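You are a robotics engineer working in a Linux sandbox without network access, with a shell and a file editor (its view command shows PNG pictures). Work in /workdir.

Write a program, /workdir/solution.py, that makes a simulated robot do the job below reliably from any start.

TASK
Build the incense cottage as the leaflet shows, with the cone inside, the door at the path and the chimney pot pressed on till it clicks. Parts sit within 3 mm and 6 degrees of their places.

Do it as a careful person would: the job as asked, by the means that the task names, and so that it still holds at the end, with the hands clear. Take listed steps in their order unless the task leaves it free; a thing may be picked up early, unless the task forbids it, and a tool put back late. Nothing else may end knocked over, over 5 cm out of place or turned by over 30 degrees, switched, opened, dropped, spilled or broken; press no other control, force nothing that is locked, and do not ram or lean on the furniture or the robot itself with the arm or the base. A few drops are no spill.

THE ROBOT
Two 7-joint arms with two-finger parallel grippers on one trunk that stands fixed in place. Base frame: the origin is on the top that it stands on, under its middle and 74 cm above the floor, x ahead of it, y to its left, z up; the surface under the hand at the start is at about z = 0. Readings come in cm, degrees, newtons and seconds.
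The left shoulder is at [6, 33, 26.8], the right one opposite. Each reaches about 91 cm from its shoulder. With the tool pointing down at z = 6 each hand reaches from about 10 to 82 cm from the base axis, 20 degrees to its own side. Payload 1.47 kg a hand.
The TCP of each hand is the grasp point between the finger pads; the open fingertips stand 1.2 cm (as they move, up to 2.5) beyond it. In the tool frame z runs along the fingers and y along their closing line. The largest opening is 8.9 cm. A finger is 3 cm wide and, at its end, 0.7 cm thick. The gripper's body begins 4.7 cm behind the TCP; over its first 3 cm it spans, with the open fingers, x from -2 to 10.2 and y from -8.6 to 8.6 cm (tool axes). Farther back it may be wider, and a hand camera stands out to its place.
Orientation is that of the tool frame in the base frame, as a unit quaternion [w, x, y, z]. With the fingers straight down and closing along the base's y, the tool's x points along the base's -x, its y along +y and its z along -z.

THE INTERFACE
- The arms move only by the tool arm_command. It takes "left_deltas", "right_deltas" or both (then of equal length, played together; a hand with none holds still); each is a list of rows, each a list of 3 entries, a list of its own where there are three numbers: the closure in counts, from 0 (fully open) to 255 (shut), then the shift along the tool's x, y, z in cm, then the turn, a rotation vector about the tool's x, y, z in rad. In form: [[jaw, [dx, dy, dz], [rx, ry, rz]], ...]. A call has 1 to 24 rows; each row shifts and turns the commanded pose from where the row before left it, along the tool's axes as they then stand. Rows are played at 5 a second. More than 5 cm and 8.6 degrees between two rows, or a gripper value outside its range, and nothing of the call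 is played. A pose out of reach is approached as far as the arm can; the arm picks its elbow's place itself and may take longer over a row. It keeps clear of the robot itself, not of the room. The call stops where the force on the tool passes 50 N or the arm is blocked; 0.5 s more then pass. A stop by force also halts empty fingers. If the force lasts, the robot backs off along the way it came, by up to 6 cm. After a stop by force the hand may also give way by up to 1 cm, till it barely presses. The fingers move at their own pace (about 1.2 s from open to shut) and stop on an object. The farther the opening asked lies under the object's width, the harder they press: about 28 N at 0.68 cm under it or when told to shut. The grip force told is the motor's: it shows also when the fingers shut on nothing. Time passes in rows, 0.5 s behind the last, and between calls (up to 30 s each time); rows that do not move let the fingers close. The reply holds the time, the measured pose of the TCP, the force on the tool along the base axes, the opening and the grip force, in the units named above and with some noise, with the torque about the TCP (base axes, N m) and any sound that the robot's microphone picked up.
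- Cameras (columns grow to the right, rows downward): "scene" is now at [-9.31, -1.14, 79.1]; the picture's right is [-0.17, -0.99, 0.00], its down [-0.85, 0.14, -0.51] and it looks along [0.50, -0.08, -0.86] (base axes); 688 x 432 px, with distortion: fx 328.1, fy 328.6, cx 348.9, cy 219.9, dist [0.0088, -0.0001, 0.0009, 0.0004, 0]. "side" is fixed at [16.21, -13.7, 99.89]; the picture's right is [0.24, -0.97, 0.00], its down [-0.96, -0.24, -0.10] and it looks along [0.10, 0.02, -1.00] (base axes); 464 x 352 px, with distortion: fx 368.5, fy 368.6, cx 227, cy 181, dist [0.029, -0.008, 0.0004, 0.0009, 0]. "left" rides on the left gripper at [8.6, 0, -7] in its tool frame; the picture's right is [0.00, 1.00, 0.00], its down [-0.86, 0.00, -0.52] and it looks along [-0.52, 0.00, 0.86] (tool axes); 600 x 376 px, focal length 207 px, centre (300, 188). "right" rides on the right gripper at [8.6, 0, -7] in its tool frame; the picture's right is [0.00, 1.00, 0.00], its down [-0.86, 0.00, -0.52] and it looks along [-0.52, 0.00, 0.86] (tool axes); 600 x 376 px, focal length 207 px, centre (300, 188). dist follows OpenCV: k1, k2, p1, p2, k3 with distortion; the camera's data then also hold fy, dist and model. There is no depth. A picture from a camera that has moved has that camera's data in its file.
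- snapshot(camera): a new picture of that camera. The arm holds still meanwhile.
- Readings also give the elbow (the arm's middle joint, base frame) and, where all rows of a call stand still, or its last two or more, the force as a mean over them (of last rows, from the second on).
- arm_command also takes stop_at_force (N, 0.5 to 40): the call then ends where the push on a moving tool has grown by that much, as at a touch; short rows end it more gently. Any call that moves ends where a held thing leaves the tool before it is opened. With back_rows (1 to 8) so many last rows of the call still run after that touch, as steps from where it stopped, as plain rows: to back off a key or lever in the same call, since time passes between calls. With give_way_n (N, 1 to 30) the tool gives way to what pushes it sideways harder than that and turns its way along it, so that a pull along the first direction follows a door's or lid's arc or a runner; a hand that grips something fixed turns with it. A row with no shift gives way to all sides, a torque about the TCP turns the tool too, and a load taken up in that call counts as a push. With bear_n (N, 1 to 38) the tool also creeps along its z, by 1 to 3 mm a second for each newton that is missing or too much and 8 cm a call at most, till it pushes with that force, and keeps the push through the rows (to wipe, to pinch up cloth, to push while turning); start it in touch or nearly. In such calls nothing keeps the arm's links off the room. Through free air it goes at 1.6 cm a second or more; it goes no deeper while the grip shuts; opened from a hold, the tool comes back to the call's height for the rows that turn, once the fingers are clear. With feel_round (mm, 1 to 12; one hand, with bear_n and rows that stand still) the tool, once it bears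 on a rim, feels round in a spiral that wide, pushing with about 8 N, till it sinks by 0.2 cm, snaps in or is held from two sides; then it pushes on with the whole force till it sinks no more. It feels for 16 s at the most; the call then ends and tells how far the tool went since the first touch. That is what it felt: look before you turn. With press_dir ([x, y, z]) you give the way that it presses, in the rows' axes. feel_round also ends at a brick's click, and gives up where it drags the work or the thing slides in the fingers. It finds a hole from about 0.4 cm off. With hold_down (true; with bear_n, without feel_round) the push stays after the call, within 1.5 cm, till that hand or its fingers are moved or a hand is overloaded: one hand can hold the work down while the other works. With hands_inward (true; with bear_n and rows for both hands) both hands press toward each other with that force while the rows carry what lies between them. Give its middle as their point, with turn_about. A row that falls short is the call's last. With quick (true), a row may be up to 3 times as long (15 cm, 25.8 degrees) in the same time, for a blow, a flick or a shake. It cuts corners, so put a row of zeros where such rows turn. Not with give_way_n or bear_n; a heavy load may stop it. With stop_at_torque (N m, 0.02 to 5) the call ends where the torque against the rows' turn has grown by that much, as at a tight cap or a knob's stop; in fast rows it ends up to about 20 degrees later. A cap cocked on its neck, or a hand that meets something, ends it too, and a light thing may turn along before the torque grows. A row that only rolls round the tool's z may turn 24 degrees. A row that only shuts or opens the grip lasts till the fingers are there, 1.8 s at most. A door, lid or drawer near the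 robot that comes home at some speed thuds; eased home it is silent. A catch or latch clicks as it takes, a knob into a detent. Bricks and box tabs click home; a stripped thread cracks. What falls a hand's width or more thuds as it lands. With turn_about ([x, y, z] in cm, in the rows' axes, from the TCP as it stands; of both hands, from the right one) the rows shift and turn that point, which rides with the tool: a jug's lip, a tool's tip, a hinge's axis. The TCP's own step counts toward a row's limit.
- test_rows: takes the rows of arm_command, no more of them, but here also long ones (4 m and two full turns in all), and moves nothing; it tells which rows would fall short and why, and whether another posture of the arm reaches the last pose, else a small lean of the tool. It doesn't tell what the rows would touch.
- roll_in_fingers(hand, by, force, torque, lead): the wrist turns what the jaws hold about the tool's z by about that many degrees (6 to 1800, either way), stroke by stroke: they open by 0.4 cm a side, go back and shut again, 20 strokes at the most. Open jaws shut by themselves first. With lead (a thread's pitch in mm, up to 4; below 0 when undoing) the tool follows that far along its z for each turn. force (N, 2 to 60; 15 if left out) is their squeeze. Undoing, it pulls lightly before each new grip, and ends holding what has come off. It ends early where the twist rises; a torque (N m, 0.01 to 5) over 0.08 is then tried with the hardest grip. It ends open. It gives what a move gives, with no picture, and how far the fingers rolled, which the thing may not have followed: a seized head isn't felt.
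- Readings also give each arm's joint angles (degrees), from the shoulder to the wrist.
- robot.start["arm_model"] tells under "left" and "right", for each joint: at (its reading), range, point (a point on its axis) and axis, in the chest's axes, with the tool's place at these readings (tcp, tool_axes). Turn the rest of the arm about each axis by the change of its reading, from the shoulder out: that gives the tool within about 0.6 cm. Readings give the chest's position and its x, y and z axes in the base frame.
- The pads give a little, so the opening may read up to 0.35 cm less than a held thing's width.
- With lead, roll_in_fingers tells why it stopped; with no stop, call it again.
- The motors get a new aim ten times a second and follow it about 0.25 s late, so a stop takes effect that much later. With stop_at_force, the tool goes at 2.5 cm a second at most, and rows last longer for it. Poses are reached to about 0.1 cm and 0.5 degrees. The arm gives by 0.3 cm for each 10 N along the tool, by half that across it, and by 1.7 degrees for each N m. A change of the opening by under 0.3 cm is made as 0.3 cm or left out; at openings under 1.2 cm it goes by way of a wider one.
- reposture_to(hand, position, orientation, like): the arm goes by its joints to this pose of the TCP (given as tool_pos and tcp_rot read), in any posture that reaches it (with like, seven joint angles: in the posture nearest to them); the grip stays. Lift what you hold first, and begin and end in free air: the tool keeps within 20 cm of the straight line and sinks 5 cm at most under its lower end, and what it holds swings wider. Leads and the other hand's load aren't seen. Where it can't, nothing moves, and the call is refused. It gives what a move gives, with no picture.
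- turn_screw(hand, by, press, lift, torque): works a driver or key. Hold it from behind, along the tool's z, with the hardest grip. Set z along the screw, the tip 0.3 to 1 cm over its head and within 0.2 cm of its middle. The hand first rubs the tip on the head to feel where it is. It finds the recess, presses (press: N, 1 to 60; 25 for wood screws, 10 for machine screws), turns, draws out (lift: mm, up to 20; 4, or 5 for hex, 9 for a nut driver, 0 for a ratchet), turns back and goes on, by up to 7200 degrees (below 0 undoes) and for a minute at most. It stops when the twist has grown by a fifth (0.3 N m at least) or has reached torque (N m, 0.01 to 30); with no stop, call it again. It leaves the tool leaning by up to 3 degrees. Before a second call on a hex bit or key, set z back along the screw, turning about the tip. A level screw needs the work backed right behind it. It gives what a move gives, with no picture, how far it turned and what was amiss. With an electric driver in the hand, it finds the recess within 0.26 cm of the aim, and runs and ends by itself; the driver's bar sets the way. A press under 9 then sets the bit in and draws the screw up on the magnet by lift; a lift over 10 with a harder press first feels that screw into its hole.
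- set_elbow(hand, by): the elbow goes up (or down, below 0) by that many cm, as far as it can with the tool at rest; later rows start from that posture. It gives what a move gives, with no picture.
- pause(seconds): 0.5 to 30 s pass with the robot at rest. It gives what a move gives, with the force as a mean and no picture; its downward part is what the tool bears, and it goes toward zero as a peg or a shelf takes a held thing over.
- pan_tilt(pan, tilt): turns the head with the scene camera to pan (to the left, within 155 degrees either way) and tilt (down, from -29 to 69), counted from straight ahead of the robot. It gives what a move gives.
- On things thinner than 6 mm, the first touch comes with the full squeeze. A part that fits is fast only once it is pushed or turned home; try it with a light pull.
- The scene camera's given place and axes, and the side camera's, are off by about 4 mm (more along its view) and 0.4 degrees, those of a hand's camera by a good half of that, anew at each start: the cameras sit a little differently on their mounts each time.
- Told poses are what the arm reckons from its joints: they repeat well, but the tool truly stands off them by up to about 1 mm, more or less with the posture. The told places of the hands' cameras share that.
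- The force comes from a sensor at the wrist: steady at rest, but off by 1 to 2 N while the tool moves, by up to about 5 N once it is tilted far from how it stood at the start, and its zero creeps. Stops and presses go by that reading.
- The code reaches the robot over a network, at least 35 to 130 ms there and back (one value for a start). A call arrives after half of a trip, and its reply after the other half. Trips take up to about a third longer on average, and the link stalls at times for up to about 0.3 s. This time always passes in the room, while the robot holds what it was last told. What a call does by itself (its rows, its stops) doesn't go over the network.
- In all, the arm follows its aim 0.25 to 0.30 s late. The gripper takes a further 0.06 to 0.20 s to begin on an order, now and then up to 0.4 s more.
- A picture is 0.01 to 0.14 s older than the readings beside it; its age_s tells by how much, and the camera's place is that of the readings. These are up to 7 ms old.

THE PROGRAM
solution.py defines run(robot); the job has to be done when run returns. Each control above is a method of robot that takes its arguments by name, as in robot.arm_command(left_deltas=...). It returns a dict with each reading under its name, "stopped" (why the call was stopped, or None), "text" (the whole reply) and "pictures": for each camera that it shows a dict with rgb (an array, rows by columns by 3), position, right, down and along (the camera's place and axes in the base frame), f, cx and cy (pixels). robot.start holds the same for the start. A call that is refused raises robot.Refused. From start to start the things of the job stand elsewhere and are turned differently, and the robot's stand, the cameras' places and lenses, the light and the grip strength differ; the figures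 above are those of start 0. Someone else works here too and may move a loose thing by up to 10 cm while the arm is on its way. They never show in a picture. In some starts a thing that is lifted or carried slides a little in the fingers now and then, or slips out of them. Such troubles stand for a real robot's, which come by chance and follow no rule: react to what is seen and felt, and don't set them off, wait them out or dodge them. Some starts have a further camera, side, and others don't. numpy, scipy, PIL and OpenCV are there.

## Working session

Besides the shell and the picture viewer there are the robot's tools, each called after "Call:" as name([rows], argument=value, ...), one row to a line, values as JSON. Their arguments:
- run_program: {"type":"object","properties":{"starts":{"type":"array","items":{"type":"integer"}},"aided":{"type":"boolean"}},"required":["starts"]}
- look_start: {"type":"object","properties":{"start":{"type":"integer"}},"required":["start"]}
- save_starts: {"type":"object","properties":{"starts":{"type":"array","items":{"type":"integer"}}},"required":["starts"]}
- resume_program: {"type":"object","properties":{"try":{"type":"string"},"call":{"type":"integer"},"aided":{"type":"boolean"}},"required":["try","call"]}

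Start 0 reads:
time_s: 0.0
left_tool_pos: [49.48, 0.42, 33.84]
left_tcp_rot: [-0.001, -0.001, 1.0, 0.001]
left_ft_force: [0.0, 0.0, 0.0]
left_wrist_torque: [0.0, 0.0, 0.0]
left_opening: 8.89
left_grip_force: 0.0
left_joint angles: [20.5, 14.2, 19.6, 81.8, -4.7, 84.8, -139.9]
left_elbow: [16.59, 27.19, 53.98]
right_tool_pos: [39.52, -38.32, 33.08]
right_tcp_rot: [0.0, 0.0, 1.0, 0.0]
right_ft_force: [0.0, 0.0, 0.0]
right_wrist_torque: [0.0, 0.0, 0.0]
right_opening: 8.89
right_grip_force: 0.1
right_joint angles: [-50.6, -33.1, 30.8, 125.2, 16.3, 84.3, 154.3]
right_elbow: [0.29, -21.91, 53.8]
chest position: [0.0, 0.02, 26.8]
chest axes: [[1.0, 0.0004, 0.0], [-0.0004, 1.0, 0.0], [0.0, 0.0, 1.0]]
head pan, tilt: [-9.7, 59.5]
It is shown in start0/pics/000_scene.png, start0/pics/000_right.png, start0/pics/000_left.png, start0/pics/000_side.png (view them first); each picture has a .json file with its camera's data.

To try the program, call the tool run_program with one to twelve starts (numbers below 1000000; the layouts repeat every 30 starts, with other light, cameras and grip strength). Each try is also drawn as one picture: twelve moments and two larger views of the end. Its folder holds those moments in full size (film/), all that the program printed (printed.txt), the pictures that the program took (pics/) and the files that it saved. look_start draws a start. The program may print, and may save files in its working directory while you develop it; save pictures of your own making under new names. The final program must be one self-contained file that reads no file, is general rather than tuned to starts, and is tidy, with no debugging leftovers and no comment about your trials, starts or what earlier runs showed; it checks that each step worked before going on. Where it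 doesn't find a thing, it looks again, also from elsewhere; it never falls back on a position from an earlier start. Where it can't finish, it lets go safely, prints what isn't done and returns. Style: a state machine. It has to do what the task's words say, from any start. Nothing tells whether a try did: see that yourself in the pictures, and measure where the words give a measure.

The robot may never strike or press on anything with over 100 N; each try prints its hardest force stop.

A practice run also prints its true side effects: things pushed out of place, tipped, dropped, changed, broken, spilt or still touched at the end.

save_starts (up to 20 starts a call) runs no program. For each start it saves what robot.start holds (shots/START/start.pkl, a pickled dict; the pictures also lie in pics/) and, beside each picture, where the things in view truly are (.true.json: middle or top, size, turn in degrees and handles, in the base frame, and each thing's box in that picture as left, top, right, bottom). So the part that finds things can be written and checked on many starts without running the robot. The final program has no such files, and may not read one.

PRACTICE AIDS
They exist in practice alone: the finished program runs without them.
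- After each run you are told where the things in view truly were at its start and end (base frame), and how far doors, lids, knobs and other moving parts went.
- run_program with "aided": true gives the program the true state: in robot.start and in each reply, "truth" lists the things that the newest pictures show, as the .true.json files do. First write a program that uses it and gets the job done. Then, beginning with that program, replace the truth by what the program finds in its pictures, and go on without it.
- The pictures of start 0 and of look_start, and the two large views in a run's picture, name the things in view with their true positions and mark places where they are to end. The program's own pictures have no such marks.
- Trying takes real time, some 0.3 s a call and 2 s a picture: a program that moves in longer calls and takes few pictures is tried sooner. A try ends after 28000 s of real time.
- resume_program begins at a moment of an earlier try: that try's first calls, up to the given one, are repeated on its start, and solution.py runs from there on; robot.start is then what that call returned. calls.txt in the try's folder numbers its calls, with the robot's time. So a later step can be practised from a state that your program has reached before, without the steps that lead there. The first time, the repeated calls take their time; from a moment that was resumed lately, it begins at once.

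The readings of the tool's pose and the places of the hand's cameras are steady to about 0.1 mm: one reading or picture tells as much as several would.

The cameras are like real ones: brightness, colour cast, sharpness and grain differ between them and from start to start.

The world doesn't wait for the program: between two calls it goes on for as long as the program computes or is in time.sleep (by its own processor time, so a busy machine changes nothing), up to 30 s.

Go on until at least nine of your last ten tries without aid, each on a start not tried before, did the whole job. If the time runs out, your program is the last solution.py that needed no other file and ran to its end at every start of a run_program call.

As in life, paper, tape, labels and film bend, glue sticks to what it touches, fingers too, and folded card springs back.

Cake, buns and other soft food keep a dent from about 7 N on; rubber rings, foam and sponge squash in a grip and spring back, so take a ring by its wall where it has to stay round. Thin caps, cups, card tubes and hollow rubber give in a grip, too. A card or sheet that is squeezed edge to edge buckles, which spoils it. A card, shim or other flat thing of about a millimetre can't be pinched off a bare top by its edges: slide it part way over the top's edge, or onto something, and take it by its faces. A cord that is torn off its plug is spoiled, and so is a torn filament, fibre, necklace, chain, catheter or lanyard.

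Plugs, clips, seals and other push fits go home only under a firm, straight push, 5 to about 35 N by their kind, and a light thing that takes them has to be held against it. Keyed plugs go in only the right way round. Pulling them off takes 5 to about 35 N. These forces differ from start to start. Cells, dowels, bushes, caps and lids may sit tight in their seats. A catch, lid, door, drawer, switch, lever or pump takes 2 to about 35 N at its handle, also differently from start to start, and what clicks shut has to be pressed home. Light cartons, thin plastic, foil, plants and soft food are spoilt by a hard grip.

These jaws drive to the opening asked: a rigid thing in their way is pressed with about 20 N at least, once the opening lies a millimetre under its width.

```bash
cd /workdir && ls -laR . | head -60 && for f in start0/pics/*.json; do echo $f; cat $f; echo; done; nproc; free -g; python3 -c "import cv2, scipy, numpy; print(cv2.__version__, scipy.__version__, numpy.__version__)"; pip list 2>/dev/null
```

```text
.:
total 16
drwxr-xr-x  4 agent agent 4096 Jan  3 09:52 .
drwxr-xr-x 22 root  root  4096 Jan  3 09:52 ..
drwxr-xr-x  2 agent agent 4096 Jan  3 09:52 pics
drwxr-xr-x  3 agent agent 4096 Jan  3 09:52 start0

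./pics:
total 8
drwxr-xr-x 2 agent agent 4096 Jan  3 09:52 .
drwxr-xr-x 4 agent agent 4096 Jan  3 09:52 ..

./start0:
total 12
drwxr-xr-x 3 agent agent 4096 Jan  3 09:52 .
drwxr-xr-x 4 agent agent 4096 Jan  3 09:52 ..
drwxr-xr-x 2 agent agent 4096 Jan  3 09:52 pics

./start0/pics:
total 1344
drwxr-xr-x 2 agent agent   4096 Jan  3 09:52 .
drwxr-xr-x 3 agent agent   4096 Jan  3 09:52 ..
-rw-r--r-- 1 agent agent    187 Jan  1  1970 000_left.json
-rw-r--r-- 1 agent agent 325727 Jan  1  1970 000_left.png
-rw-r--r-- 1 agent agent    192 Jan  1  1970 000_right.json
-rw-r--r-- 1 agent agent 356913 Jan  1  1970 000_right.png
-rw-r--r-- 1 agent agent    273 Jan  1  1970 000_scene.json
-rw-r--r-- 1 agent agent 411331 Jan  1  1970 000_scene.png
-rw-r--r-- 1 agent agent    271 Jan  1  1970 000_side.json
-rw-r--r-- 1 agent agent 247369 Jan  1  1970 000_side.png
start0/pics/000_left.json
{"position": [40.89, 0.51, 40.98], "right": [-0.0021, 1.0, 0.001], "down": [0.857, 0.0014, 0.5152], "along": [0.5152, 0.002, -0.857], "f": 206.9, "cx": 300.0, "cy": 188.0, "age_s": 0.092}
start0/pics/000_right.json
{"position": [30.97, -38.29, 39.98], "right": [-0.0007, 1.0, 0.0007], "down": [0.8564, 0.0002, 0.5163], "along": [0.5163, 0.001, -0.8564], "f": 206.9, "cx": 300.0, "cy": 188.0, "age_s": 0.077}
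start0/pics/000_scene.json
{"position": [-9.31, -1.14, 79.1], "right": [-0.1674, -0.9859, 0.0], "down": [-0.8496, 0.1442, -0.5073], "along": [0.5001, -0.0849, -0.8618], "f": 328.1, "cx": 348.9, "cy": 219.9, "fy": 328.6, "dist": [0.0088, -0.0001, 0.0009, 0.0004, 0], "model": "radial", "age_s": 0.076}
start0/pics/000_side.json
{"position": [16.21, -13.7, 99.89], "right": [0.2444, -0.9697, 0.0], "down": [-0.9649, -0.2432, -0.0991], "along": [0.0961, 0.0242, -0.9951], "f": 368.5, "cx": 227.0, "cy": 181.0, "fy": 368.6, "dist": [0.029, -0.008, 0.0004, 0.0009, 0], "model": "radial", "age_s": 0.103}
2
               total        used        free      shared  buff/cache   available
Mem:               3           0           3           0           0           3
Swap:              0           0           0
4.12.0 1.16.1 2.3.5
```

View /workdir/start0/pics/000_scene.png

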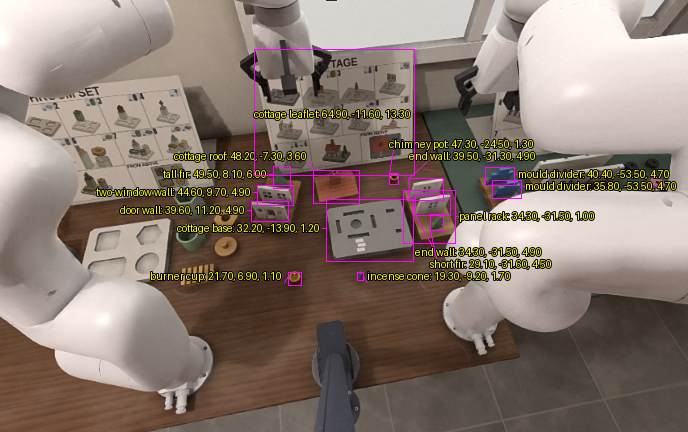

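View /workdir/start0/pics/000_right.png

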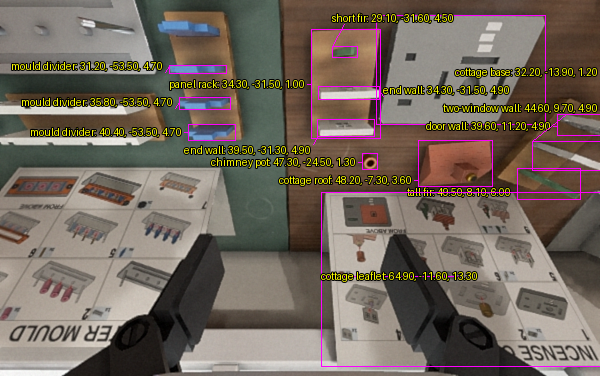

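View /workdir/start0/pics/000_left.png

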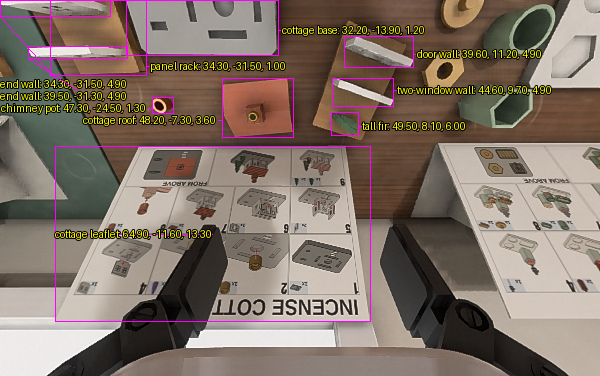

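View /workdir/start0/pics/000_side.png

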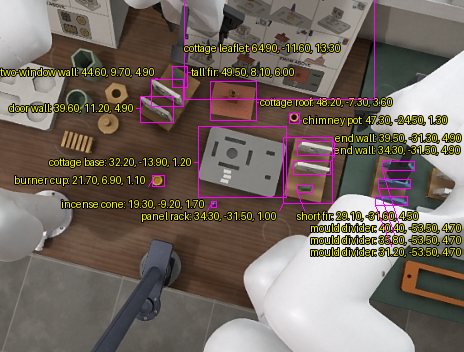

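Call:
save_starts(starts=[0,1,2,3,4,5,6,7,8,9,10,11,12,13,14,15,16,17,18,19])

```text
shots/0: start.pkl, pics/000_scene.true.json, pics/000_right.true.json, pics/000_left.true.json, pics/000_side.true.json
shots/1: start.pkl, pics/000_scene.true.json, pics/000_right.true.json, pics/000_left.true.json, pics/000_side.true.json
shots/2: start.pkl, pics/000_scene.true.json, pics/000_right.true.json, pics/000_left.true.json, pics/000_side.true.json
shots/3: start.pkl, pics/000_scene.true.json, pics/000_right.true.json, pics/000_left.true.json, pics/000_side.true.json
shots/4: start.pkl, pics/000_scene.true.json, pics/000_right.true.json, pics/000_left.true.json, pics/000_side.true.json
shots/5: start.pkl, pics/000_scene.true.json, pics/000_right.true.json, pics/000_left.true.json, pics/000_side.true.json
shots/6: start.pkl, pics/000_scene.true.json, pics/000_right.true.json, pics/000_left.true.json, pics/000_side.true.json
shots/7: start.pkl, pics/000_scene.true.json, pics/000_right.true.json, pics/000_left.true.json, pics/000_side.true.json
shots/8: start.pkl, pics/000_scene.true.json, pics/000_right.true.json, pics/000_left.true.json, pics/000_side.true.json
shots/9: start.pkl, pics/000_scene.true.json, pics/000_right.true.json, pics/000_left.true.json, pics/000_side.true.json
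shots/10: start.pkl, pics/000_scene.true.json, pics/000_right.true.json, pics/000_left.true.json, pics/000_side.true.json
shots/11: start.pkl, pics/000_scene.true.json, pics/000_right.true.json, pics/000_left.true.json, pics/000_side.true.json
shots/12: start.pkl, pics/000_scene.true.json, pics/000_right.true.json, pics/000_left.true.json, pics/000_side.true.json
shots/13: start.pkl, pics/000_scene.true.json, pics/000_right.true.json, pics/000_left.true.json, pics/000_side.true.json
shots/14: start.pkl, pics/000_scene.true.json, pics/000_right.true.json, pics/000_left.true.json, pics/000_side.true.json
shots/15: start.pkl, pics/000_scene.true.json, pics/000_right.true.json, pics/000_left.true.json, pics/000_side.true.json
shots/16: start.pkl, pics/000_scene.true.json, pics/000_right.true.json, pics/000_left.true.json, pics/000_side.true.json
shots/17: start.pkl, pics/000_scene.true.json, pics/000_right.true.json, pics/000_left.true.json, pics/000_side.true.json
shots/18: start.pkl, pics/000_scene.true.json, pics/000_right.true.json, pics/000_left.true.json, pics/000_side.true.json
shots/19: start.pkl, pics/000_scene.true.json, pics/000_right.true.json, pics/000_left.true.json, pics/000_side.true.json
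```

Call:
look_start(start=1)

```text
time_s: 0.0
left_tool_pos: [39.03, 3.19, 32.22]
left_tcp_rot: [0.0, 0.0, 1.0, 0.0]
left_ft_force: [0.0, 0.0, 0.0]
left_wrist_torque: [0.0, 0.0, 0.0]
left_opening: 8.87
left_grip_force: 0.0
left_joint angles: [36.0, -6.8, 5.7, 108.9, 0.7, 77.8, -138.5]
left_elbow: [7.11, 31.6, 56.5]
right_tool_pos: [42.86, -44.36, 33.6]
right_tcp_rot: [0.0, -0.001, 1.0, 0.0]
right_ft_force: [0.0, 0.0, 0.0]
right_wrist_torque: [0.0, 0.0, 0.0]
right_opening: 8.87
right_grip_force: 0.0
right_joint angles: [-69.6, -26.0, 41.5, 116.9, 17.0, 83.4, 146.8]
right_elbow: [5.98, -23.11, 54.89]
chest position: [-0.01, -0.0, 26.8]
chest axes: [[1.0, 0.0004, 0.0], [-0.0004, 1.0, 0.0], [0.0, 0.0, 1.0]]
head pan, tilt: [-14.8, 60.1]
pictures: runs/002_start1/pics/000_scene.png, runs/002_start1/pics/000_right.png, runs/002_start1/pics/000_left.png, runs/002_start1/pics/000_side.png
```

```bash
cd /workdir && ls shots/0 shots/0/pics runs/*; for c in scene right left side; do echo $c; cat shots/0/pics/000_$c.true.json; echo; done; python3 -c "
import pickle
s=pickle.load(open('shots/0/start.pkl','rb'))
for k,v in s.items():
    if k=='pictures':
        for c,p in v.items(): print(c,{a:(b if a!='rgb' else b.shape) for a,b in p.items()})
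    else: print(k,':',v)
"
```

```text
runs/002_start1:
pics

shots/0:
pics
start.pkl

shots/0/pics:
000_left.json
000_left.png
000_left.true.json
000_right.json
000_right.png
000_right.true.json
000_scene.json
000_scene.png
000_scene.true.json
000_side.json
000_side.png
000_side.true.json
scene
{"time_s": 0.0, "things": [{"name": "cottage base", "centre": [32.2, -13.9, 1.2], "size": [21.0, 15.0, 2.4], "yaw": -90.0, "tilt": 0, "foot_top_z": [0.0, 2.4], "box": [326, 199, 413, 261]}, {"name": "door wall", "centre": [39.6, 11.2, 4.9], "size": [8.4, 0.9, 7.5], "yaw": -108.0, "tilt": 0, "foot_top_z": [1.2, 8.6], "box": [251, 201, 288, 221]}, {"name": "two-window wall", "centre": [44.6, 9.7, 4.9], "size": [8.4, 0.9, 7.5], "yaw": -108.0, "tilt": 0, "foot_top_z": [1.2, 8.6], "box": [257, 185, 293, 205]}, {"name": "end wall", "centre": [34.3, -31.5, 4.9], "size": [8.0, 0.9, 7.5], "yaw": -88.0, "tilt": 0, "foot_top_z": [1.2, 8.6], "box": [415, 194, 450, 215]}, {"name": "end wall", "centre": [39.5, -31.3, 4.9], "size": [8.0, 0.9, 7.5], "yaw": -88.0, "tilt": 0, "foot_top_z": [1.2, 8.6], "box": [409, 178, 443, 200]}, {"name": "tall fir", "centre": [49.5, 8.1, 6.0], "size": [4.6, 0.9, 9.6], "yaw": -108.0, "tilt": 0, "foot_top_z": [1.2, 10.8], "box": [273, 166, 290, 188]}, {"name": "short fir", "centre": [29.1, -31.6, 4.5], "size": [3.6, 0.9, 6.6], "yaw": -88.0, "tilt": 0, "foot_top_z": [1.2, 7.8], "box": [430, 214, 443, 230]}, {"name": "burner cup", "centre": [21.7, 6.9, 1.1], "size": [2.8, 2.7, 2.2], "yaw": 156.0, "tilt": 0, "foot_top_z": [0.0, 2.2], "box": [288, 272, 301, 285]}, {"name": "incense cone", "centre": [19.3, -9.2, 1.7], "size": [1.6, 1.6, 3.4], "yaw": -142.0, "tilt": 0, "foot_top_z": [0.0, 3.4], "box": [357, 272, 363, 280]}, {"name": "cottage roof", "centre": [48.2, -7.3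, 3.6], "size": [11.4, 9.2, 7.2], "yaw": -85.0, "tilt": 0, "foot_top_z": [0.0, 7.2], "box": [313, 170, 359, 203]}, {"name": "chimney pot", "centre": [47.3, -24.5, 1.3], "size": [2.4, 2.4, 2.5], "yaw": 158.0, "tilt": 0, "foot_top_z": [0.0, 2.5], "box": [389, 173, 398, 184]}, {"name": "cottage leaflet", "centre": [64.9, -11.6, 13.3], "size": [42.0, 19.3, 26.5], "yaw": -90.0, "tilt": 0, "foot_top_z": [0.0, 26.5], "box": [254, 49, 414, 175]}, {"name": "mould divider", "centre": [40.4, -53.5, 4.7], "size": [6.2, 0.8, 7.3], "yaw": -90.0, "tilt": 0, "foot_top_z": [1.0, 8.3], "box": [485, 167, 514, 185]}, {"name": "mould divider", "centre": [35.8, -53.5, 4.7], "size": [6.2, 0.8, 7.3], "yaw": -90.0, "tilt": 0, "foot_top_z": [1.0, 8.3], "box": [492, 180, 521, 198]}, {"name": "panel rack", "centre": [34.3, -31.5, 1.0], "size": [10.0, 16.0, 2.0], "yaw": -88.0, "tilt": 0, "foot_top_z": [0.0, 2.0], "box": [403, 190, 455, 243]}, {"name": "mould divider", "centre": [31.2, -53.5, 4.7], "size": [6.2, 0.8, 7.3], "yaw": -90.0, "tilt": 0, "foot_top_z": [1.0, 8.3]}]}
right
{"time_s": 0.0, "things": [{"name": "cottage base", "centre": [32.2, -13.9, 1.2], "size": [21.0, 15.0, 2.4], "yaw": -90.0, "tilt": 0, "foot_top_z": [0.0, 2.4], "box": [376, 15, 545, 124]}, {"name": "door wall", "centre": [39.6, 11.2, 4.9], "size": [8.4, 0.9, 7.5], "yaw": -108.0, "tilt": 0, "foot_top_z": [1.2, 8.6], "box": [557, 114, 600, 135]}, {"name": "two-window wall", "centre": [44.6, 9.7, 4.9], "size": [8.4, 0.9, 7.5], "yaw": -108.0, "tilt": 0, "foot_top_z": [1.2, 8.6], "box": [532, 141, 600, 170]}, {"name": "end wall", "centre": [34.3, -31.5, 4.9], "size": [8.0, 0.9, 7.5], "yaw": -88.0, "tilt": 0, "foot_top_z": [1.2, 8.6], "box": [318, 86, 379, 99]}, {"name": "end wall", "centre": [39.5, -31.3, 4.9], "size": [8.0, 0.9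, 7.5], "yaw": -88.0, "tilt": 0, "foot_top_z": [1.2, 8.6], "box": [317, 119, 374, 136]}, {"name": "tall fir", "centre": [49.5, 8.1, 6.0], "size": [4.6, 0.9, 9.6], "yaw": -108.0, "tilt": 0, "foot_top_z": [1.2, 10.8], "box": [517, 168, 580, 199]}, {"name": "short fir", "centre": [29.1, -31.6, 4.5], "size": [3.6, 0.9, 6.6], "yaw": -88.0, "tilt": 0, "foot_top_z": [1.2, 7.8], "box": [332, 46, 357, 57]}, {"name": "burner cup", "centre": [21.7, 6.9, 1.1], "size": [2.8, 2.7, 2.2], "yaw": 156.0, "tilt": 0, "foot_top_z": [0.0, 2.2]}, {"name": "incense cone", "centre": [19.3, -9.2, 1.7], "size": [1.6, 1.6, 3.4], "yaw": -142.0, "tilt": 0, "foot_top_z": [0.0, 3.4]}, {"name": "cottage roof", "centre": [48.2, -7.3, 3.6], "size": [11.4, 9.2, 7.2], "yaw": -85.0, "tilt": 0, "foot_top_z": [0.0, 7.2], "box": [418, 140, 492, 186]}, {"name": "chimney pot", "centre": [47.3, -24.5, 1.3], "size": [2.4, 2.4, 2.5], "yaw": 158.0, "tilt": 0, "foot_top_z": [0.0, 2.5], "box": [362, 153, 377, 169]}, {"name": "cottage leaflet", "centre": [64.9, -11.6, 13.3], "size": [42.0, 19.3, 26.5], "yaw": -90.0, "tilt": 0, "foot_top_z": [0.0, 26.5], "box": [321, 192, 600, 366]}, {"name": "mould divider", "centre": [40.4, -53.5, 4.7], "size": [6.2, 0.8, 7.3], "yaw": -90.0, "tilt": 0, "foot_top_z": [1.0, 8.3], "box": [188, 124, 235, 140]}, {"name": "mould divider", "centre": [35.8, -53.5, 4.7], "size": [6.2, 0.8, 7.3], "yaw": -90.0, "tilt": 0, "foot_top_z": [1.0, 8.3], "box": [179, 97, 230, 109]}, {"name": "panel rack", "centre": [34.3, -31.5, 1.0], "size": [10.0, 16.0, 2.0], "yaw": -88.0, "tilt": 0, "foot_top_z": [0.0, 2.0], "box": [311, 29, 380, 138]}, {"name": "mould divider", "centre": [31.2, -53.5, 4.7], "size": [6.2, 0.8, 7.3], "yaw": -90.0, "tilt": 0, "foot_top_z": [1.0, 8.3], "box": [169, 65, 226, 73]}]}
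left
{"time_s": 0.0, "things": [{"name": "cottage base", "centre": [32.2, -13.9, 1.2], "size": [21.0, 15.0, 2.4], "yaw": -90.0, "tilt": 0, "foot_top_z": [0.0, 2.4], "box": [126, 0, 278, 55]}, {"name": "door wall", "centre": [39.6, 11.2, 4.9], "size": [8.4, 0.9, 7.5], "yaw": -108.0, "tilt": 0, "foot_top_z": [1.2, 8.6], "box": [344, 36, 413, 67]}, {"name": "two-window wall", "centre": [44.6, 9.7, 4.9], "size": [8.4, 0.9, 7.5], "yaw": -108.0, "tilt": 0, "foot_top_z": [1.2, 8.6], "box": [332, 78, 393, 106]}, {"name": "end wall", "centre": [34.3, -31.5, 4.9], "size": [8.0, 0.9, 7.5], "yaw": -88.0, "tilt": 0, "foot_top_z": [1.2, 8.6], "box": [0, 0, 110, 16]}, {"name": "end wall", "centre": [39.5, -31.3, 4.9], "size": [8.0, 0.9, 7.5], "yaw": -88.0, "tilt": 0, "foot_top_z": [1.2, 8.6], "box": [28, 46, 127, 58]}, {"name": "tall fir", "centre": [49.5, 8.1, 6.0], "size": [4.6, 0.9, 9.6], "yaw": -108.0, "tilt": 0, "foot_top_z": [1.2, 10.8], "box": [331, 112, 358, 135]}, {"name": "short fir", "centre": [29.1, -31.6, 4.5], "size": [3.6, 0.9, 6.6], "yaw": -88.0, "tilt": 0, "foot_top_z": [1.2, 7.8]}, {"name": "burner cup", "centre": [21.7, 6.9, 1.1], "size": [2.8, 2.7, 2.2], "yaw": 156.0, "tilt": 0, "foot_top_z": [0.0, 2.2]}, {"name": "incense cone", "centre": [19.3, -9.2, 1.7], "size": [1.6, 1.6, 3.4], "yaw": -142.0, "tilt": 0, "foot_top_z": [0.0, 3.4]}, {"name": "cottage roof", "centre": [48.2, -7.3, 3.6], "size": [11.4, 9.2, 7.2], "yaw": -85.0, "tilt": 0, "foot_top_z": [0.0, 7.2], "box": [222, 78, 293, 137]}, {"name": "chimney pot", "centre": [47.3, -24.5, 1.3], "size": [2.4, 2.4, 2.5], "yaw": 158.0, "tilt": 0, "foot_top_z": [0.0, 2.5], "box": [152, 97, 173, 113]}, {"name": "cottage leaflet", "centre": [64.9, -11.6, 13.3], "size": [42.0, 19.3, 26.5], "yaw": -90.0, "tilt": 0, "foot_top_z":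 [0.0, 26.5], "box": [55, 146, 370, 321]}, {"name": "mould divider", "centre": [40.4, -53.5, 4.7], "size": [6.2, 0.8, 7.3], "yaw": -90.0, "tilt": 0, "foot_top_z": [1.0, 8.3]}, {"name": "mould divider", "centre": [35.8, -53.5, 4.7], "size": [6.2, 0.8, 7.3], "yaw": -90.0, "tilt": 0, "foot_top_z": [1.0, 8.3]}, {"name": "panel rack", "centre": [34.3, -31.5, 1.0], "size": [10.0, 16.0, 2.0], "yaw": -88.0, "tilt": 0, "foot_top_z": [0.0, 2.0], "box": [50, 0, 146, 75]}, {"name": "mould divider", "centre": [31.2, -53.5, 4.7], "size": [6.2, 0.8, 7.3], "yaw": -90.0, "tilt": 0, "foot_top_z": [1.0, 8.3]}]}
side
{"time_s": 0.0, "things": [{"name": "cottage base", "centre": [32.2, -13.9, 1.2], "size": [21.0, 15.0, 2.4], "yaw": -90.0, "tilt": 0, "foot_top_z": [0.0, 2.4], "box": [198, 126, 286, 197]}, {"name": "door wall", "centre": [39.6, 11.2, 4.9], "size": [8.4, 0.9, 7.5], "yaw": -108.0, "tilt": 0, "foot_top_z": [1.2, 8.6], "box": [140, 96, 173, 122]}, {"name": "two-window wall", "centre": [44.6, 9.7, 4.9], "size": [8.4, 0.9, 7.5], "yaw": -108.0, "tilt": 0, "foot_top_z": [1.2, 8.6], "box": [151, 79, 183, 106]}, {"name": "end wall", "centre": [34.3, -31.5, 4.9], "size": [8.0, 0.9, 7.5], "yaw": -88.0, "tilt": 0, "foot_top_z": [1.2, 8.6], "box": [293, 161, 330, 174]}, {"name": "end wall", "centre": [39.5, -31.3, 4.9], "size": [8.0, 0.9, 7.5], "yaw": -88.0, "tilt": 0, "foot_top_z": [1.2, 8.6], "box": [297, 141, 334, 155]}, {"name": "tall fir", "centre": [49.5, 8.1, 6.0], "size": [4.6, 0.9, 9.6], "yaw": -108.0, "tilt": 0, "foot_top_z": [1.2, 10.8], "box": [172, 66, 187, 87]}, {"name": "short fir", "centre": [29.1, -31.6, 4.5], "size": [3.6, 0.9, 6.6], "yaw": -88.0, "tilt": 0, "foot_top_z": [1.2, 7.8], "box": [297, 185, 312, 192]}, {"name": "burner cup", "centre": [21.7, 6.9, 1.1], "size": [2.8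, 2.7, 2.2], "yaw": 156.0, "tilt": 0, "foot_top_z": [0.0, 2.2], "box": [152, 175, 164, 186]}, {"name": "incense cone", "centre": [19.3, -9.2, 1.7], "size": [1.6, 1.6, 3.4], "yaw": -142.0, "tilt": 0, "foot_top_z": [0.0, 3.4], "box": [211, 201, 216, 207]}, {"name": "cottage roof", "centre": [48.2, -7.3, 3.6], "size": [11.4, 9.2, 7.2], "yaw": -85.0, "tilt": 0, "foot_top_z": [0.0, 7.2], "box": [210, 81, 256, 120]}, {"name": "chimney pot", "centre": [47.3, -24.5, 1.3], "size": [2.4, 2.4, 2.5], "yaw": 158.0, "tilt": 0, "foot_top_z": [0.0, 2.5], "box": [289, 113, 299, 123]}, {"name": "cottage leaflet", "centre": [64.9, -11.6, 13.3], "size": [42.0, 19.3, 26.5], "yaw": -90.0, "tilt": 0, "foot_top_z": [0.0, 26.5], "box": [184, -2, 374, 99]}, {"name": "mould divider", "centre": [40.4, -53.5, 4.7], "size": [6.2, 0.8, 7.3], "yaw": -90.0, "tilt": 0, "foot_top_z": [1.0, 8.3], "box": [382, 161, 414, 170]}, {"name": "mould divider", "centre": [35.8, -53.5, 4.7], "size": [6.2, 0.8, 7.3], "yaw": -90.0, "tilt": 0, "foot_top_z": [1.0, 8.3], "box": [378, 179, 410, 188]}, {"name": "panel rack", "centre": [34.3, -31.5, 1.0], "size": [10.0, 16.0, 2.0], "yaw": -88.0, "tilt": 0, "foot_top_z": [0.0, 2.0], "box": [283, 137, 332, 203]}, {"name": "mould divider", "centre": [31.2, -53.5, 4.7], "size": [6.2, 0.8, 7.3], "yaw": -90.0, "tilt": 0, "foot_top_z": [1.0, 8.3], "box": [375, 196, 407, 205]}]}
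stopped : None
text : time_s: 0.0
left_tool_pos: [49.48, 0.42, 33.84]
left_tcp_rot: [-0.001, -0.001, 1.0, 0.001]
left_ft_force: [0.0, 0.0, 0.0]
left_wrist_torque: [0.0, 0.0, 0.0]
left_opening: 8.89
left_grip_force: 0.0
left_joint angles: [20.5, 14.2, 19.6, 81.8, -4.7, 84.8, -139.9]
left_elbow: [16.59, 27.19, 53.98]
right_tool_pos: [39.52, -38.32, 33.08]
right_tcp_rot: [0.0, 0.0, 1.0, 0.0]
right_ft_force: [0.0, 0.0, 0.0]
right_wrist_torque: [0.0, 0.0, 0.0]
right_opening: 8.89
right_grip_force: 0.1
right_joint angles: [-50.6, -33.1, 30.8, 125.2, 16.3, 84.3, 154.3]
right_elbow: [0.29, -21.91, 53.8]
chest position: [0.0, 0.02, 26.8]
chest axes: [[1.0, 0.0004, 0.0], [-0.0004, 1.0, 0.0], [0.0, 0.0, 1.0]]
head pan, tilt: [-9.7, 59.5]
time_s : 0.0
left_tool_pos : [49.48, 0.42, 33.84]
left_tcp_rot : [-0.001, -0.001, 1.0, 0.001]
left_ft_force : [0.0, 0.0, 0.0]
left_wrist_torque : [0.0, 0.0, 0.0]
left_opening : 8.89
left_grip_force : 0.0
left_joint angles : [20.5, 14.2, 19.6, 81.8, -4.7, 84.8, -139.9]
left_elbow : [16.59, 27.19, 53.98]
right_tool_pos : [39.52, -38.32, 33.08]
right_tcp_rot : [0.0, 0.0, 1.0, 0.0]
right_ft_force : [0.0, 0.0, 0.0]
right_wrist_torque : [0.0, 0.0, 0.0]
right_opening : 8.89
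right_grip_force : 0.1
right_joint angles : [-50.6, -33.1, 30.8, 125.2, 16.3, 84.3, 154.3]
right_elbow : [0.29, -21.91, 53.8]
chest position : [0.0, 0.02, 26.8]
chest axes : [[1.0, 0.0004, 0.0], [-0.0004, 1.0, 0.0], [0.0, 0.0, 1.0]]
head pan, tilt : [-9.7, 59.5]
scene {'position': array([-9.31, -1.14, 79.1 ]), 'right': array([-0.1674, -0.9859,  0.    ]), 'down': array([-0.8496,  0.1442, -0.5073]), 'along': array([ 0.5001, -0.0849, -0.8618]), 'f': 328.1, 'cx': 348.9, 'cy': 219.9, 'fy': 328.6, 'dist': array([ 0.0088, -0.0001,  0.0009,  0.0004,  0.    ]), 'model': 'radial', 'age_s': 0.076, 'rgb': (432, 688, 3)}
right {'position': array([ 30.97, -38.29,  39.98]), 'right': array([-7.e-04,  1.e+00,  7.e-04]), 'down': array([8.564e-01, 2.000e-04, 5.163e-01]), 'along': array([ 0.5163,  0.001 , -0.8564]), 'f': 206.9, 'cx': 300.0, 'cy': 188.0, 'age_s': 0.077, 'rgb': (376, 600, 3)}
left {'position': array([40.89,  0.51, 40.98]), 'right': array([-0.0021,  1.    ,  0.001 ]), 'down': array([0.857 , 0.0014, 0.5152]), 'along': array([ 0.5152,  0.002 , -0.857 ]), 'f': 206.9, 'cx': 300.0, 'cy': 188.0, 'age_s': 0.092, 'rgb': (376, 600, 3)}
side {'position': array([ 16.21, -13.7 ,  99.89]), 'right': array([ 0.2444, -0.9697,  0.    ]), 'down': array([-0.9649, -0.2432, -0.0991]), 'along': array([ 0.0961,  0.0242, -0.9951]), 'f': 368.5, 'cx': 227.0, 'cy': 181.0, 'fy': 368.6, 'dist': array([ 0.029 , -0.008 ,  0.0004,  0.0009,  0.    ]), 'model': 'radial', 'age_s': 0.103, 'rgb': (352, 464, 3)}
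arm_model : {'left': {'at': [20.55, 14.22, 19.57, 81.84, -4.73, 84.84, -139.95], 'range': [[-175.0, 175.0], [-116.0, 118.0], [-175.0, 175.0], [-3.0, 181.0], [-175.0, 175.0], [-95.0, 178.0], [-175.0, 175.0]], 'point': [[6.0, 33.0, 0.0], [6.0, 33.0, 0.0], [12.74, 30.47, 28.41], [16.61, 27.14, 27.19], [43.7, 5.26, 31.74], [43.7, 5.26, 31.74], [49.5, 0.39, 22.03]], 'axis': [[0.0, 0.0, -1.0], [0.351, 0.9364, 0.0], [-0.23, 0.0862, -0.9694], [0.6347, 0.7684, -0.0823], [-0.7629, 0.64, 0.0916], [0.6427, 0.7661, -0.0001], [0.0014, -0.001, 1.0]], 'slides': [False, False, False, False, False, False, False], 'tcp': [49.48, 0.4, 7.05], 'tool_axes': [[-1.0, -0.001, 0.0014], [-0.001, 1.0, 0.001], [-0.0014, 0.001, -1.0]]}, 'right': {'at': [-50.63, -33.07, 30.83, 125.22, 16.33, 84.25, 154.28], 'range': [[-175.0, 175.0], [-116.0, 118.0], [-175.0, 175.0], [-3.0, 181.0], [-175.0, 175.0], [-95.0, 178.0], [-175.0, 175.0]], 'point': [[6.0, -33.0, 0.0], [6.0, -33.0, 0.0], [-4.14, -20.64, 24.56], [0.34, -21.86, 27.02], [32.65, -35.02, 30.97], [32.65, -35.02, 30.97], [39.49, -38.32, 21.27]], 'axis': [[0.0, 0.0, 1.0], [0.773, 0.6344, 0.0], [-0.3461, 0.4218, 0.838], [0.3914, 0.8767, -0.2796], [0.8962, -0.4322, -0.1006], [0.4344, 0.9007, 0.0001], [-0.0004, 0.0003, -1.0]], 'slides': [False, False, False, False, False, False, False], 'tcp': [39.48, -38.31, 6.29], 'tool_axes': [[-1.0, 0.0004, 0.0004], [0.0004, 1.0, 0.0003], [-0.0004, 0.0003, -1.0]]}}
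```

Call:
save_starts(starts=[20,21,22,23,24,25,26,27,28,29])

```text
shots/20: start.pkl, pics/000_scene.true.json, pics/000_right.true.json, pics/000_left.true.json, pics/000_side.true.json
shots/21: start.pkl, pics/000_scene.true.json, pics/000_right.true.json, pics/000_left.true.json, pics/000_side.true.json
shots/22: start.pkl, pics/000_scene.true.json, pics/000_right.true.json, pics/000_left.true.json, pics/000_side.true.json
shots/23: start.pkl, pics/000_scene.true.json, pics/000_right.true.json, pics/000_left.true.json, pics/000_side.true.json
shots/24: start.pkl, pics/000_scene.true.json, pics/000_right.true.json, pics/000_left.true.json, pics/000_side.true.json
shots/25: start.pkl, pics/000_scene.true.json, pics/000_right.true.json, pics/000_left.true.json, pics/000_side.true.json
shots/26: start.pkl, pics/000_scene.true.json, pics/000_right.true.json, pics/000_left.true.json, pics/000_side.true.json
shots/27: start.pkl, pics/000_scene.true.json, pics/000_right.true.json, pics/000_left.true.json, pics/000_side.true.json
shots/28: start.pkl, pics/000_scene.true.json, pics/000_right.true.json, pics/000_left.true.json, pics/000_side.true.json
shots/29: start.pkl, pics/000_scene.true.json, pics/000_right.true.json, pics/000_left.true.json, pics/000_side.true.json
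```

View /workdir/runs/002_start1/pics/000_scene.png

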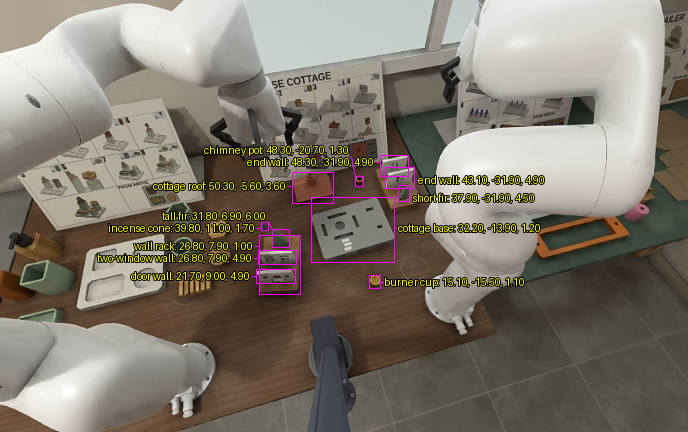

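```bash
cd /workdir && cat > tab.py <<'E'
import json,glob,pickle
from collections import defaultdict
for s in range(30):
    th={}
    for f in glob.glob(f'shots/{s}/pics/*.true.json'):
        for t in json.load(open(f))['things']:
            th[(t['name'],tuple(t['centre']))]=t
    st=pickle.load(open(f'shots/{s}/start.pkl','rb'))
    print('start',s,list(st['pictures']),st['left_tool_pos'],st['right_tool_pos'],st['head pan, tilt'])
    for k,t in sorted(th.items()):
        if 'divider' in t['name']: continue
        print('   %-18s'%t['name'],t['centre'],t['size'],t['yaw'],t['tilt'], {a:b for a,b in t.items() if a not in('name','centre','size','yaw','tilt','box','foot_top_z')} or '')
E
python3 tab.py > tab.txt; head -150 tab.txt; awk '{print $1,$2}' tab.txt | grep -v start | sort | uniq -c
```

```text
start 0 ['scene', 'right', 'left', 'side'] [49.48, 0.42, 33.84] [39.52, -38.32, 33.08] [-9.7, 59.5]
   burner cup         [21.7, 6.9, 1.1] [2.8, 2.7, 2.2] 156.0 0 
   chimney pot        [47.3, -24.5, 1.3] [2.4, 2.4, 2.5] 158.0 0 
   cottage base       [32.2, -13.9, 1.2] [21.0, 15.0, 2.4] -90.0 0 
   cottage leaflet    [64.9, -11.6, 13.3] [42.0, 19.3, 26.5] -90.0 0 
   cottage roof       [48.2, -7.3, 3.6] [11.4, 9.2, 7.2] -85.0 0 
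   door wall          [39.6, 11.2, 4.9] [8.4, 0.9, 7.5] -108.0 0 
   end wall           [34.3, -31.5, 4.9] [8.0, 0.9, 7.5] -88.0 0 
   end wall           [39.5, -31.3, 4.9] [8.0, 0.9, 7.5] -88.0 0 
   incense cone       [19.3, -9.2, 1.7] [1.6, 1.6, 3.4] -142.0 0 
   panel rack         [34.3, -31.5, 1.0] [10.0, 16.0, 2.0] -88.0 0 
   short fir          [29.1, -31.6, 4.5] [3.6, 0.9, 6.6] -88.0 0 
   tall fir           [49.5, 8.1, 6.0] [4.6, 0.9, 9.6] -108.0 0 
   two-window wall    [44.6, 9.7, 4.9] [8.4, 0.9, 7.5] -108.0 0 
start 1 ['scene', 'right', 'left', 'side'] [39.03, 3.19, 32.22] [42.86, -44.36, 33.6] [-14.8, 60.1]
   burner cup         [15.1, -15.5, 1.1] [2.8, 2.7, 2.2] 82.0 0 
   chimney pot        [48.3, -20.7, 1.3] [2.4, 2.4, 2.5] -28.0 0 
   cottage base       [32.2, -13.9, 1.2] [21.0, 15.0, 2.4] -87.0 0 
   cottage roof       [50.3, -5.6, 3.6] [11.4, 9.2, 7.2] -89.0 0 
   door wall          [21.7, 9.0, 4.9] [8.4, 0.9, 7.5] -102.0 0 
   end wall           [43.1, -31.9, 4.9] [8.0, 0.9, 7.5] -90.0 0 
   end wall           [48.3, -31.9, 4.9] [8.0, 0.9, 7.5] -90.0 0 
   incense cone       [39.8, 11.0, 1.7] [1.6, 1.6, 3.4] 131.0 0 
   short fir          [37.9, -31.9, 4.5] [3.6, 0.9, 6.6] -90.0 0 
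   tall fir           [31.8, 6.9, 6.0] [4.6, 0.9, 9.6] -102.0 0 
   two-window wall    [26.8, 7.9, 4.9] [8.4, 0.9, 7.5] -102.0 0 
   wall rack          [26.8, 7.9, 1.0] [10.0, 16.0, 2.0] -102.0 0 
start 2 ['scene', 'right', 'left', 'side'] [46.28, -1.94, 32.29] [37.75, -51.72, 30.43] [-22.9, 60.1]
   burner cup         [22.4, -37.6, 1.1] [2.8, 2.7, 2.2] 13.0 0 
   chimney pot        [48.7, -26.4, 1.3] [2.4, 2.4, 2.5] -113.0 0 
   cottage base       [35.9, -18.5, 1.2] [21.0, 15.0, 2.4] -87.0 0 
   cottage roof       [50.5, -13.0, 3.6] [11.4, 9.2, 7.2] -90.0 0 
   door wall          [24.7, 2.4, 4.9] [8.4, 0.9, 7.5] -74.0 0 
   end wall           [35.2, -38.2, 4.9] [8.0, 0.9, 7.5] -90.0 0 
   end wall           [40.4, -38.2, 4.9] [8.0, 0.9, 7.5] -90.0 0 
   incense cone       [21.3, -19.7, 1.7] [1.6, 1.6, 3.4] -161.0 0 
   short fir          [30.0, -38.2, 4.5] [3.6, 0.9, 6.6] -90.0 0 
   tall fir           [34.7, 5.2, 6.0] [4.6, 0.9, 9.6] -74.0 0 
   two-window wall    [29.7, 3.8, 4.9] [8.4, 0.9, 7.5] -74.0 0 
start 3 ['scene', 'right', 'left', 'side'] [46.11, -4.18, 22.22] [37.89, -54.64, 35.32] [-16.3, 62.7]
   burner cup         [16.7, -7.0, 1.1] [2.8, 2.7, 2.2] 45.0 0 
   chimney pot        [43.7, -19.5, 1.3] [2.4, 2.4, 2.5] 19.0 0 
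   cottage base       [30.3, -12.0, 1.2] [21.0, 15.0, 2.4] -92.0 0 
   cottage leaflet    [59.9, -12.0, 13.3] [42.0, 19.3, 26.5] -90.0 0 
   cottage roof       [44.6, -7.2, 3.6] [11.4, 9.2, 7.2] -92.0 0 
   door wall          [18.3, 11.3, 4.9] [8.4, 0.9, 7.5] -96.0 0 
   end wall           [33.0, -32.7, 4.9] [8.0, 0.9, 7.5] -80.0 0 
   end wall           [38.2, -31.9, 4.9] [8.0, 0.9, 7.5] -80.0 0 
   incense cone       [10.6, -9.3, 1.7] [1.6, 1.6, 3.4] 85.0 0 
   short fir          [27.9, -33.6, 4.5] [3.6, 0.9, 6.6] -80.0 0 
   tall fir           [28.6, 10.2, 6.0] [4.6, 0.9, 9.6] -96.0 0 
   two-window wall    [23.4, 10.8, 4.9] [8.4, 0.9, 7.5] -96.0 0 
   wall rack          [23.4, 10.8, 1.0] [10.0, 16.0, 2.0] -96.0 0 
start 4 ['scene', 'right', 'left', 'side'] [45.74, -6.93, 25.82] [40.12, -49.96, 29.63] [-19.1, 60.9]
   burner cup         [19.6, -23.0, 1.1] [2.8, 2.7, 2.2] -82.0 0 
   chimney pot        [48.1, -31.1, 1.3] [2.4, 2.4, 2.5] 37.0 0 
   cottage base       [32.7, -11.6, 1.2] [21.0, 15.0, 2.4] -92.0 0 
   cottage leaflet    [64.3, -12.4, 13.3] [42.0, 19.3, 26.5] -89.0 0 
   cottage roof       [47.7, -16.1, 3.6] [11.4, 9.2, 7.2] -89.0 0 
   door wall          [36.7, 8.1, 4.9] [8.4, 0.9, 7.5] -100.0 0 
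   end wall           [33.9, -31.9, 4.9] [8.0, 0.9, 7.5] -86.0 0 
   end wall           [39.1, -31.5, 4.9] [8.0, 0.9, 7.5] -86.0 0 
   incense cone       [15.5, -4.6, 1.7] [1.6, 1.6, 3.4] -162.0 0 
   short fir          [28.7, -32.3, 4.5] [3.6, 0.9, 6.6] -86.0 0 
   tall fir           [47.0, 6.3, 6.0] [4.6, 0.9, 9.6] -100.0 0 
   two-window wall    [41.9, 7.2, 4.9] [8.4, 0.9, 7.5] -100.0 0 
   wall rack          [41.9, 7.2, 1.0] [10.0, 16.0, 2.0] -100.0 0 
start 5 ['scene', 'right', 'left', 'side'] [38.79, -5.33, 33.16] [43.2, -47.35, 25.43] [-7.3, 57.9]
   burner cup         [48.9, 12.1, 1.1] [2.8, 2.7, 2.2] -178.0 0 
   chimney pot        [51.3, -21.9, 1.3] [2.4, 2.4, 2.5] 104.0 0 
   cottage base       [32.1, -12.4, 1.2] [21.0, 15.0, 2.4] -88.0 0 
   cottage roof       [48.8, -6.4, 3.6] [11.4, 9.2, 7.2] -105.0 0 
   door wall          [27.4, 8.7, 4.9] [8.4, 0.9, 7.5] -67.0 0 
   end wall           [33.2, -32.6, 4.9] [8.0, 0.9, 7.5] -95.0 0 
   end wall           [38.4, -33.0, 4.9] [8.0, 0.9, 7.5] -95.0 0 
   incense cone       [46.4, -25.6, 1.7] [1.6, 1.6, 3.4] 50.0 0 
   panel rack         [33.2, -32.6, 1.0] [10.0, 16.0, 2.0] -95.0 0 
   short fir          [28.0, -32.1, 4.5] [3.6, 0.9, 6.6] -95.0 0 
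   tall fir           [37.0, 12.8, 6.0] [4.6, 0.9, 9.6] -67.0 0 
   two-window wall    [32.2, 10.7, 4.9] [8.4, 0.9, 7.5] -67.0 0 
start 6 ['scene', 'right', 'left', 'side'] [46.26, -1.25, 30.24] [47.45, -46.29, 31.04] [-0.9, 65.0]
   burner cup         [7.7, -20.2, 1.1] [2.8, 2.7, 2.2] 150.0 0 
   chimney pot        [46.6, -25.7, 1.3] [2.4, 2.4, 2.5] -1.0 0 
   cottage base       [29.0, -12.0, 1.2] [21.0, 15.0, 2.4] -90.0 0 
   cottage leaflet    [59.9, -12.0, 13.3] [42.0, 19.3, 26.5] -90.0 0 
   cottage roof       [45.5, -8.0, 3.6] [11.4, 9.2, 7.2] -90.0 0 
   door wall          [27.8, 13.4, 4.9] [8.4, 0.9, 7.5] -124.0 0 
   end wall           [31.6, -32.8, 4.9] [8.0, 0.9, 7.5] -83.0 0 
   end wall           [36.7, -32.2, 4.9] [8.0, 0.9, 7.5] -83.0 0 
   incense cone       [13.6, -3.5, 1.7] [1.6, 1.6, 3.4] 84.0 0 
   short fir          [26.4, -33.5, 4.5] [3.6, 0.9, 6.6] -83.0 0 
   tall fir           [36.4, 7.5, 6.0] [4.6, 0.9, 9.6] -124.0 0 
   two-window wall    [32.1, 10.4, 4.9] [8.4, 0.9, 7.5] -124.0 0 
   wall rack          [32.1, 10.4, 1.0] [10.0, 16.0, 2.0] -124.0 0 
start 7 ['scene', 'right', 'left', 'side'] [39.02, -3.35, 28.93] [41.75, -48.62, 26.04] [-19.2, 58.7]
   burner cup         [18.1, -29.4, 1.1] [2.8, 2.7, 2.2] 53.0 0 
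   chimney pot        [51.2, -25.8, 1.3] [2.4, 2.4, 2.5] -76.0 0 
   cottage base       [36.0, -12.0, 1.2] [21.0, 15.0, 2.4] -90.0 0 
   cottage roof       [50.5, -8.0, 3.6] [11.4, 9.2, 7.2] -90.0 0 
   door wall          [33.2, 6.8, 4.9] [8.4, 0.9, 7.5] -68.0 0 
   end wall           [37.5, -31.8, 4.9] [8.0, 0.9, 7.5] -103.0 0 
   end wall           [42.6, -32.9, 4.9] [8.0, 0.9, 7.5] -103.0 0 
   incense cone       [18.6, -16.3, 1.7] [1.6, 1.6, 3.4] 137.0 0 
   short fir          [32.4, -30.6, 4.5] [3.6, 0.9, 6.6] -103.0 0 
   tall fir           [42.8, 10.8, 6.0] [4.6, 0.9, 9.6] -68.0 0 
   two-window wall    [38.0, 8.8, 4.9] [8.4, 0.9, 7.5] -68.0 0 
start 8 ['scene', 'right', 'left', 'side'] [46.27, -0.57, 31.17] [36.64, -54.07, 35.41] [-5.2, 61.4]
   burner cup         [50.8, 6.7, 1.1] [2.8, 2.7, 2.2] -164.0 0 
   chimney pot        [43.9, -20.4, 1.3] [2.4, 2.4, 2.5] -163.0 0 
   cottage base       [30.5, -12.8, 1.2] [21.0, 15.0, 2.4] 80.0 0 
   cottage leaflet    [64.9, -12.0, 13.3] [42.0, 19.3, 26.5] -90.0 0 
   cottage roof       [50.0, -8.5, 3.6] [11.4, 9.2, 7.2] -94.0 0 
   door wall          [22.7, 10.6, 4.9] [8.4, 0.9, 7.5] -104.0 0 
   end wall           [32.0, -33.8, 4.9] [8.0, 0.9, 7.5] -86.0 0 
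   end wall           [37.2, -33.5, 4.9] [8.0, 0.9, 7.5] -86.0 0 
   incense cone       [14.3, -13.3, 1.7] [1.6, 1.6, 3.4] 155.0 0 
   short fir          [26.8, -34.2, 4.5] [3.6, 0.9, 6.6] -86.0 0 
   tall fir           [32.9, 8.1, 6.0] [4.6, 0.9, 9.6] -104.0 0 
   two-window wall    [27.8, 9.4, 4.9] [8.4, 0.9, 7.5] -104.0 0 
start 9 ['scene', 'right', 'left', 'side'] [38.53, -7.11, 32.48] [33.33, -51.32, 35.24] [-3.7, 60.9]
   burner cup         [20.2, -16.2, 1.1] [2.8, 2.7, 2.2] 56.0 0 
   chimney pot        [49.1, -21.6, 1.3] [2.4, 2.4, 2.5] -33.0 0 
   cottage base       [34.2, -10.8, 1.2] [21.0, 15.0, 2.4] -92.0 0 
   cottage roof       [49.3, -11.2, 3.6] [11.4, 9.2, 7.2] -103.0 0 
   door wall          [26.6, 12.5, 4.9] [8.4, 0.9, 7.5] -93.0 0 
   end wall           [27.6, -32.3, 4.9] [8.0, 0.9, 7.5] -82.0 0 
   end wall           [32.8, -31.5, 4.9] [8.0, 0.9, 7.5] -82.0 0 
   incense cone       [15.4, -25.7, 1.7] [1.6, 1.6, 3.4] -166.0 0 
   short fir          [22.5, -33.0, 4.5] [3.6, 0.9, 6.6] -82.0 0 
   tall fir           [37.0, 11.8, 6.0] [4.6, 0.9, 9.6] -93.0 0 
   two-window wall    [31.8, 12.2, 4.9] [8.4, 0.9, 7.5] -93.0 0 
start 10 ['scene', 'right', 'left', 'side'] [45.74, -7.0, 22.37] [41.08, -47.6, 27.7] [-15.0, 60.4]
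   burner cup         [17.5, -34.9, 1.1] [2.8, 2.7, 2.2] 5.0 0 
   chimney pot        [50.6, -33.6, 1.3] [2.4, 2.4, 2.5] 116.0 0 
   cottage base       [30.8, -22.8, 1.2] [21.0, 15.0, 2.4] -95.0 0 
   cottage leaflet    [64.9, -22.0, 13.3] [42.0, 19.3, 26.5] -90.0 0 
   cottage roof       [49.8, -16.8, 3.6] [11.4, 9.2, 7.2] -93.0 0 
   door wall          [29.4, 2.1, 4.9] [8.4, 0.9, 7.5] -101.0 0 
   end wall           [38.4, -41.6, 4.9] [8.0, 0.9, 7.5] -85.0 0 
   end wall           [43.6, -41.2, 4.9] [8.0, 0.9, 7.5] -85.0 0 
   incense cone       [12.1, -15.0, 1.7] [1.6, 1.6, 3.4] -54.0 0 
   panel rack         [38.4, -41.6, 1.0] [10.0, 16.0, 2.0] -85.0 0 
   short fir          [33.2, -42.0, 4.5] [3.6, 0.9, 6.6] -85.0 0 
   tall fir           [39.6, 0.0, 6.0] [4.6, 0.9, 9.6] -101.0 0 
   two-window wall    [34.5, 1.1, 4.9] [8.4, 0.9, 7.5] -101.0 0 
   wall rack          [34.5, 1.1, 1.0] [10.0, 16.0, 2.0] -101.0 0 
start 11 ['scene', 'right', 'left', 'side'] [46.24, 1.36, 27.95] [37.44, -43.96, 29.79] [-4.2, 58.8]
   burner cup         [46.5, 2.7, 1.1] [2.8, 2.7, 2.2] 6.0 0 
   chimney pot        [44.2, -30.6, 1.3] [2.4, 2.4, 2.5] 18.0 0 
   cottage base       [34.5, -11.3, 1.2] [21.0, 15.0, 2.4] -95.0 0 
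     30 burner cup
     30 chimney pot
     30 cottage base
     17 cottage leaflet
     30 cottage roof
     30 door wall
     60 end wall
     30 incense cone
      1 jar lid
      8 panel rack
     30 short fir
     30 tall fir
      2 tumbler top
     30 two-window wall
     13 wall rack
```

```bash
cd /workdir && mkdir -p view && python3 -c "
import pickle,cv2,numpy as np
ims=[]
for s in range(30):
    st=pickle.load(open(f'shots/{s}/start.pkl','rb'))
    im=st['pictures']['scene']['rgb'][...,::-1].copy()
    cv2.putText(im,str(s),(5,25),0,1,(0,0,255),2)
    ims.append(im)
for k in range(5):
    g=ims[6*k:6*k+6]
    cv2.imwrite(f'view/scene{k}.png',np.vstack([np.hstack(g[0:2]),np.hstack(g[2:4]),np.hstack(g[4:6])]))
st=pickle.load(open(f'shots/0/start.pkl','rb'))
im=st['pictures']['left']['rgb'][...,::-1]
cv2.imwrite('view/l0.png',cv2.resize(im[::-1,::-1],None,fx=3,fy=3,interpolation=cv2.INTER_CUBIC))
"
```

```text
(no output)
```

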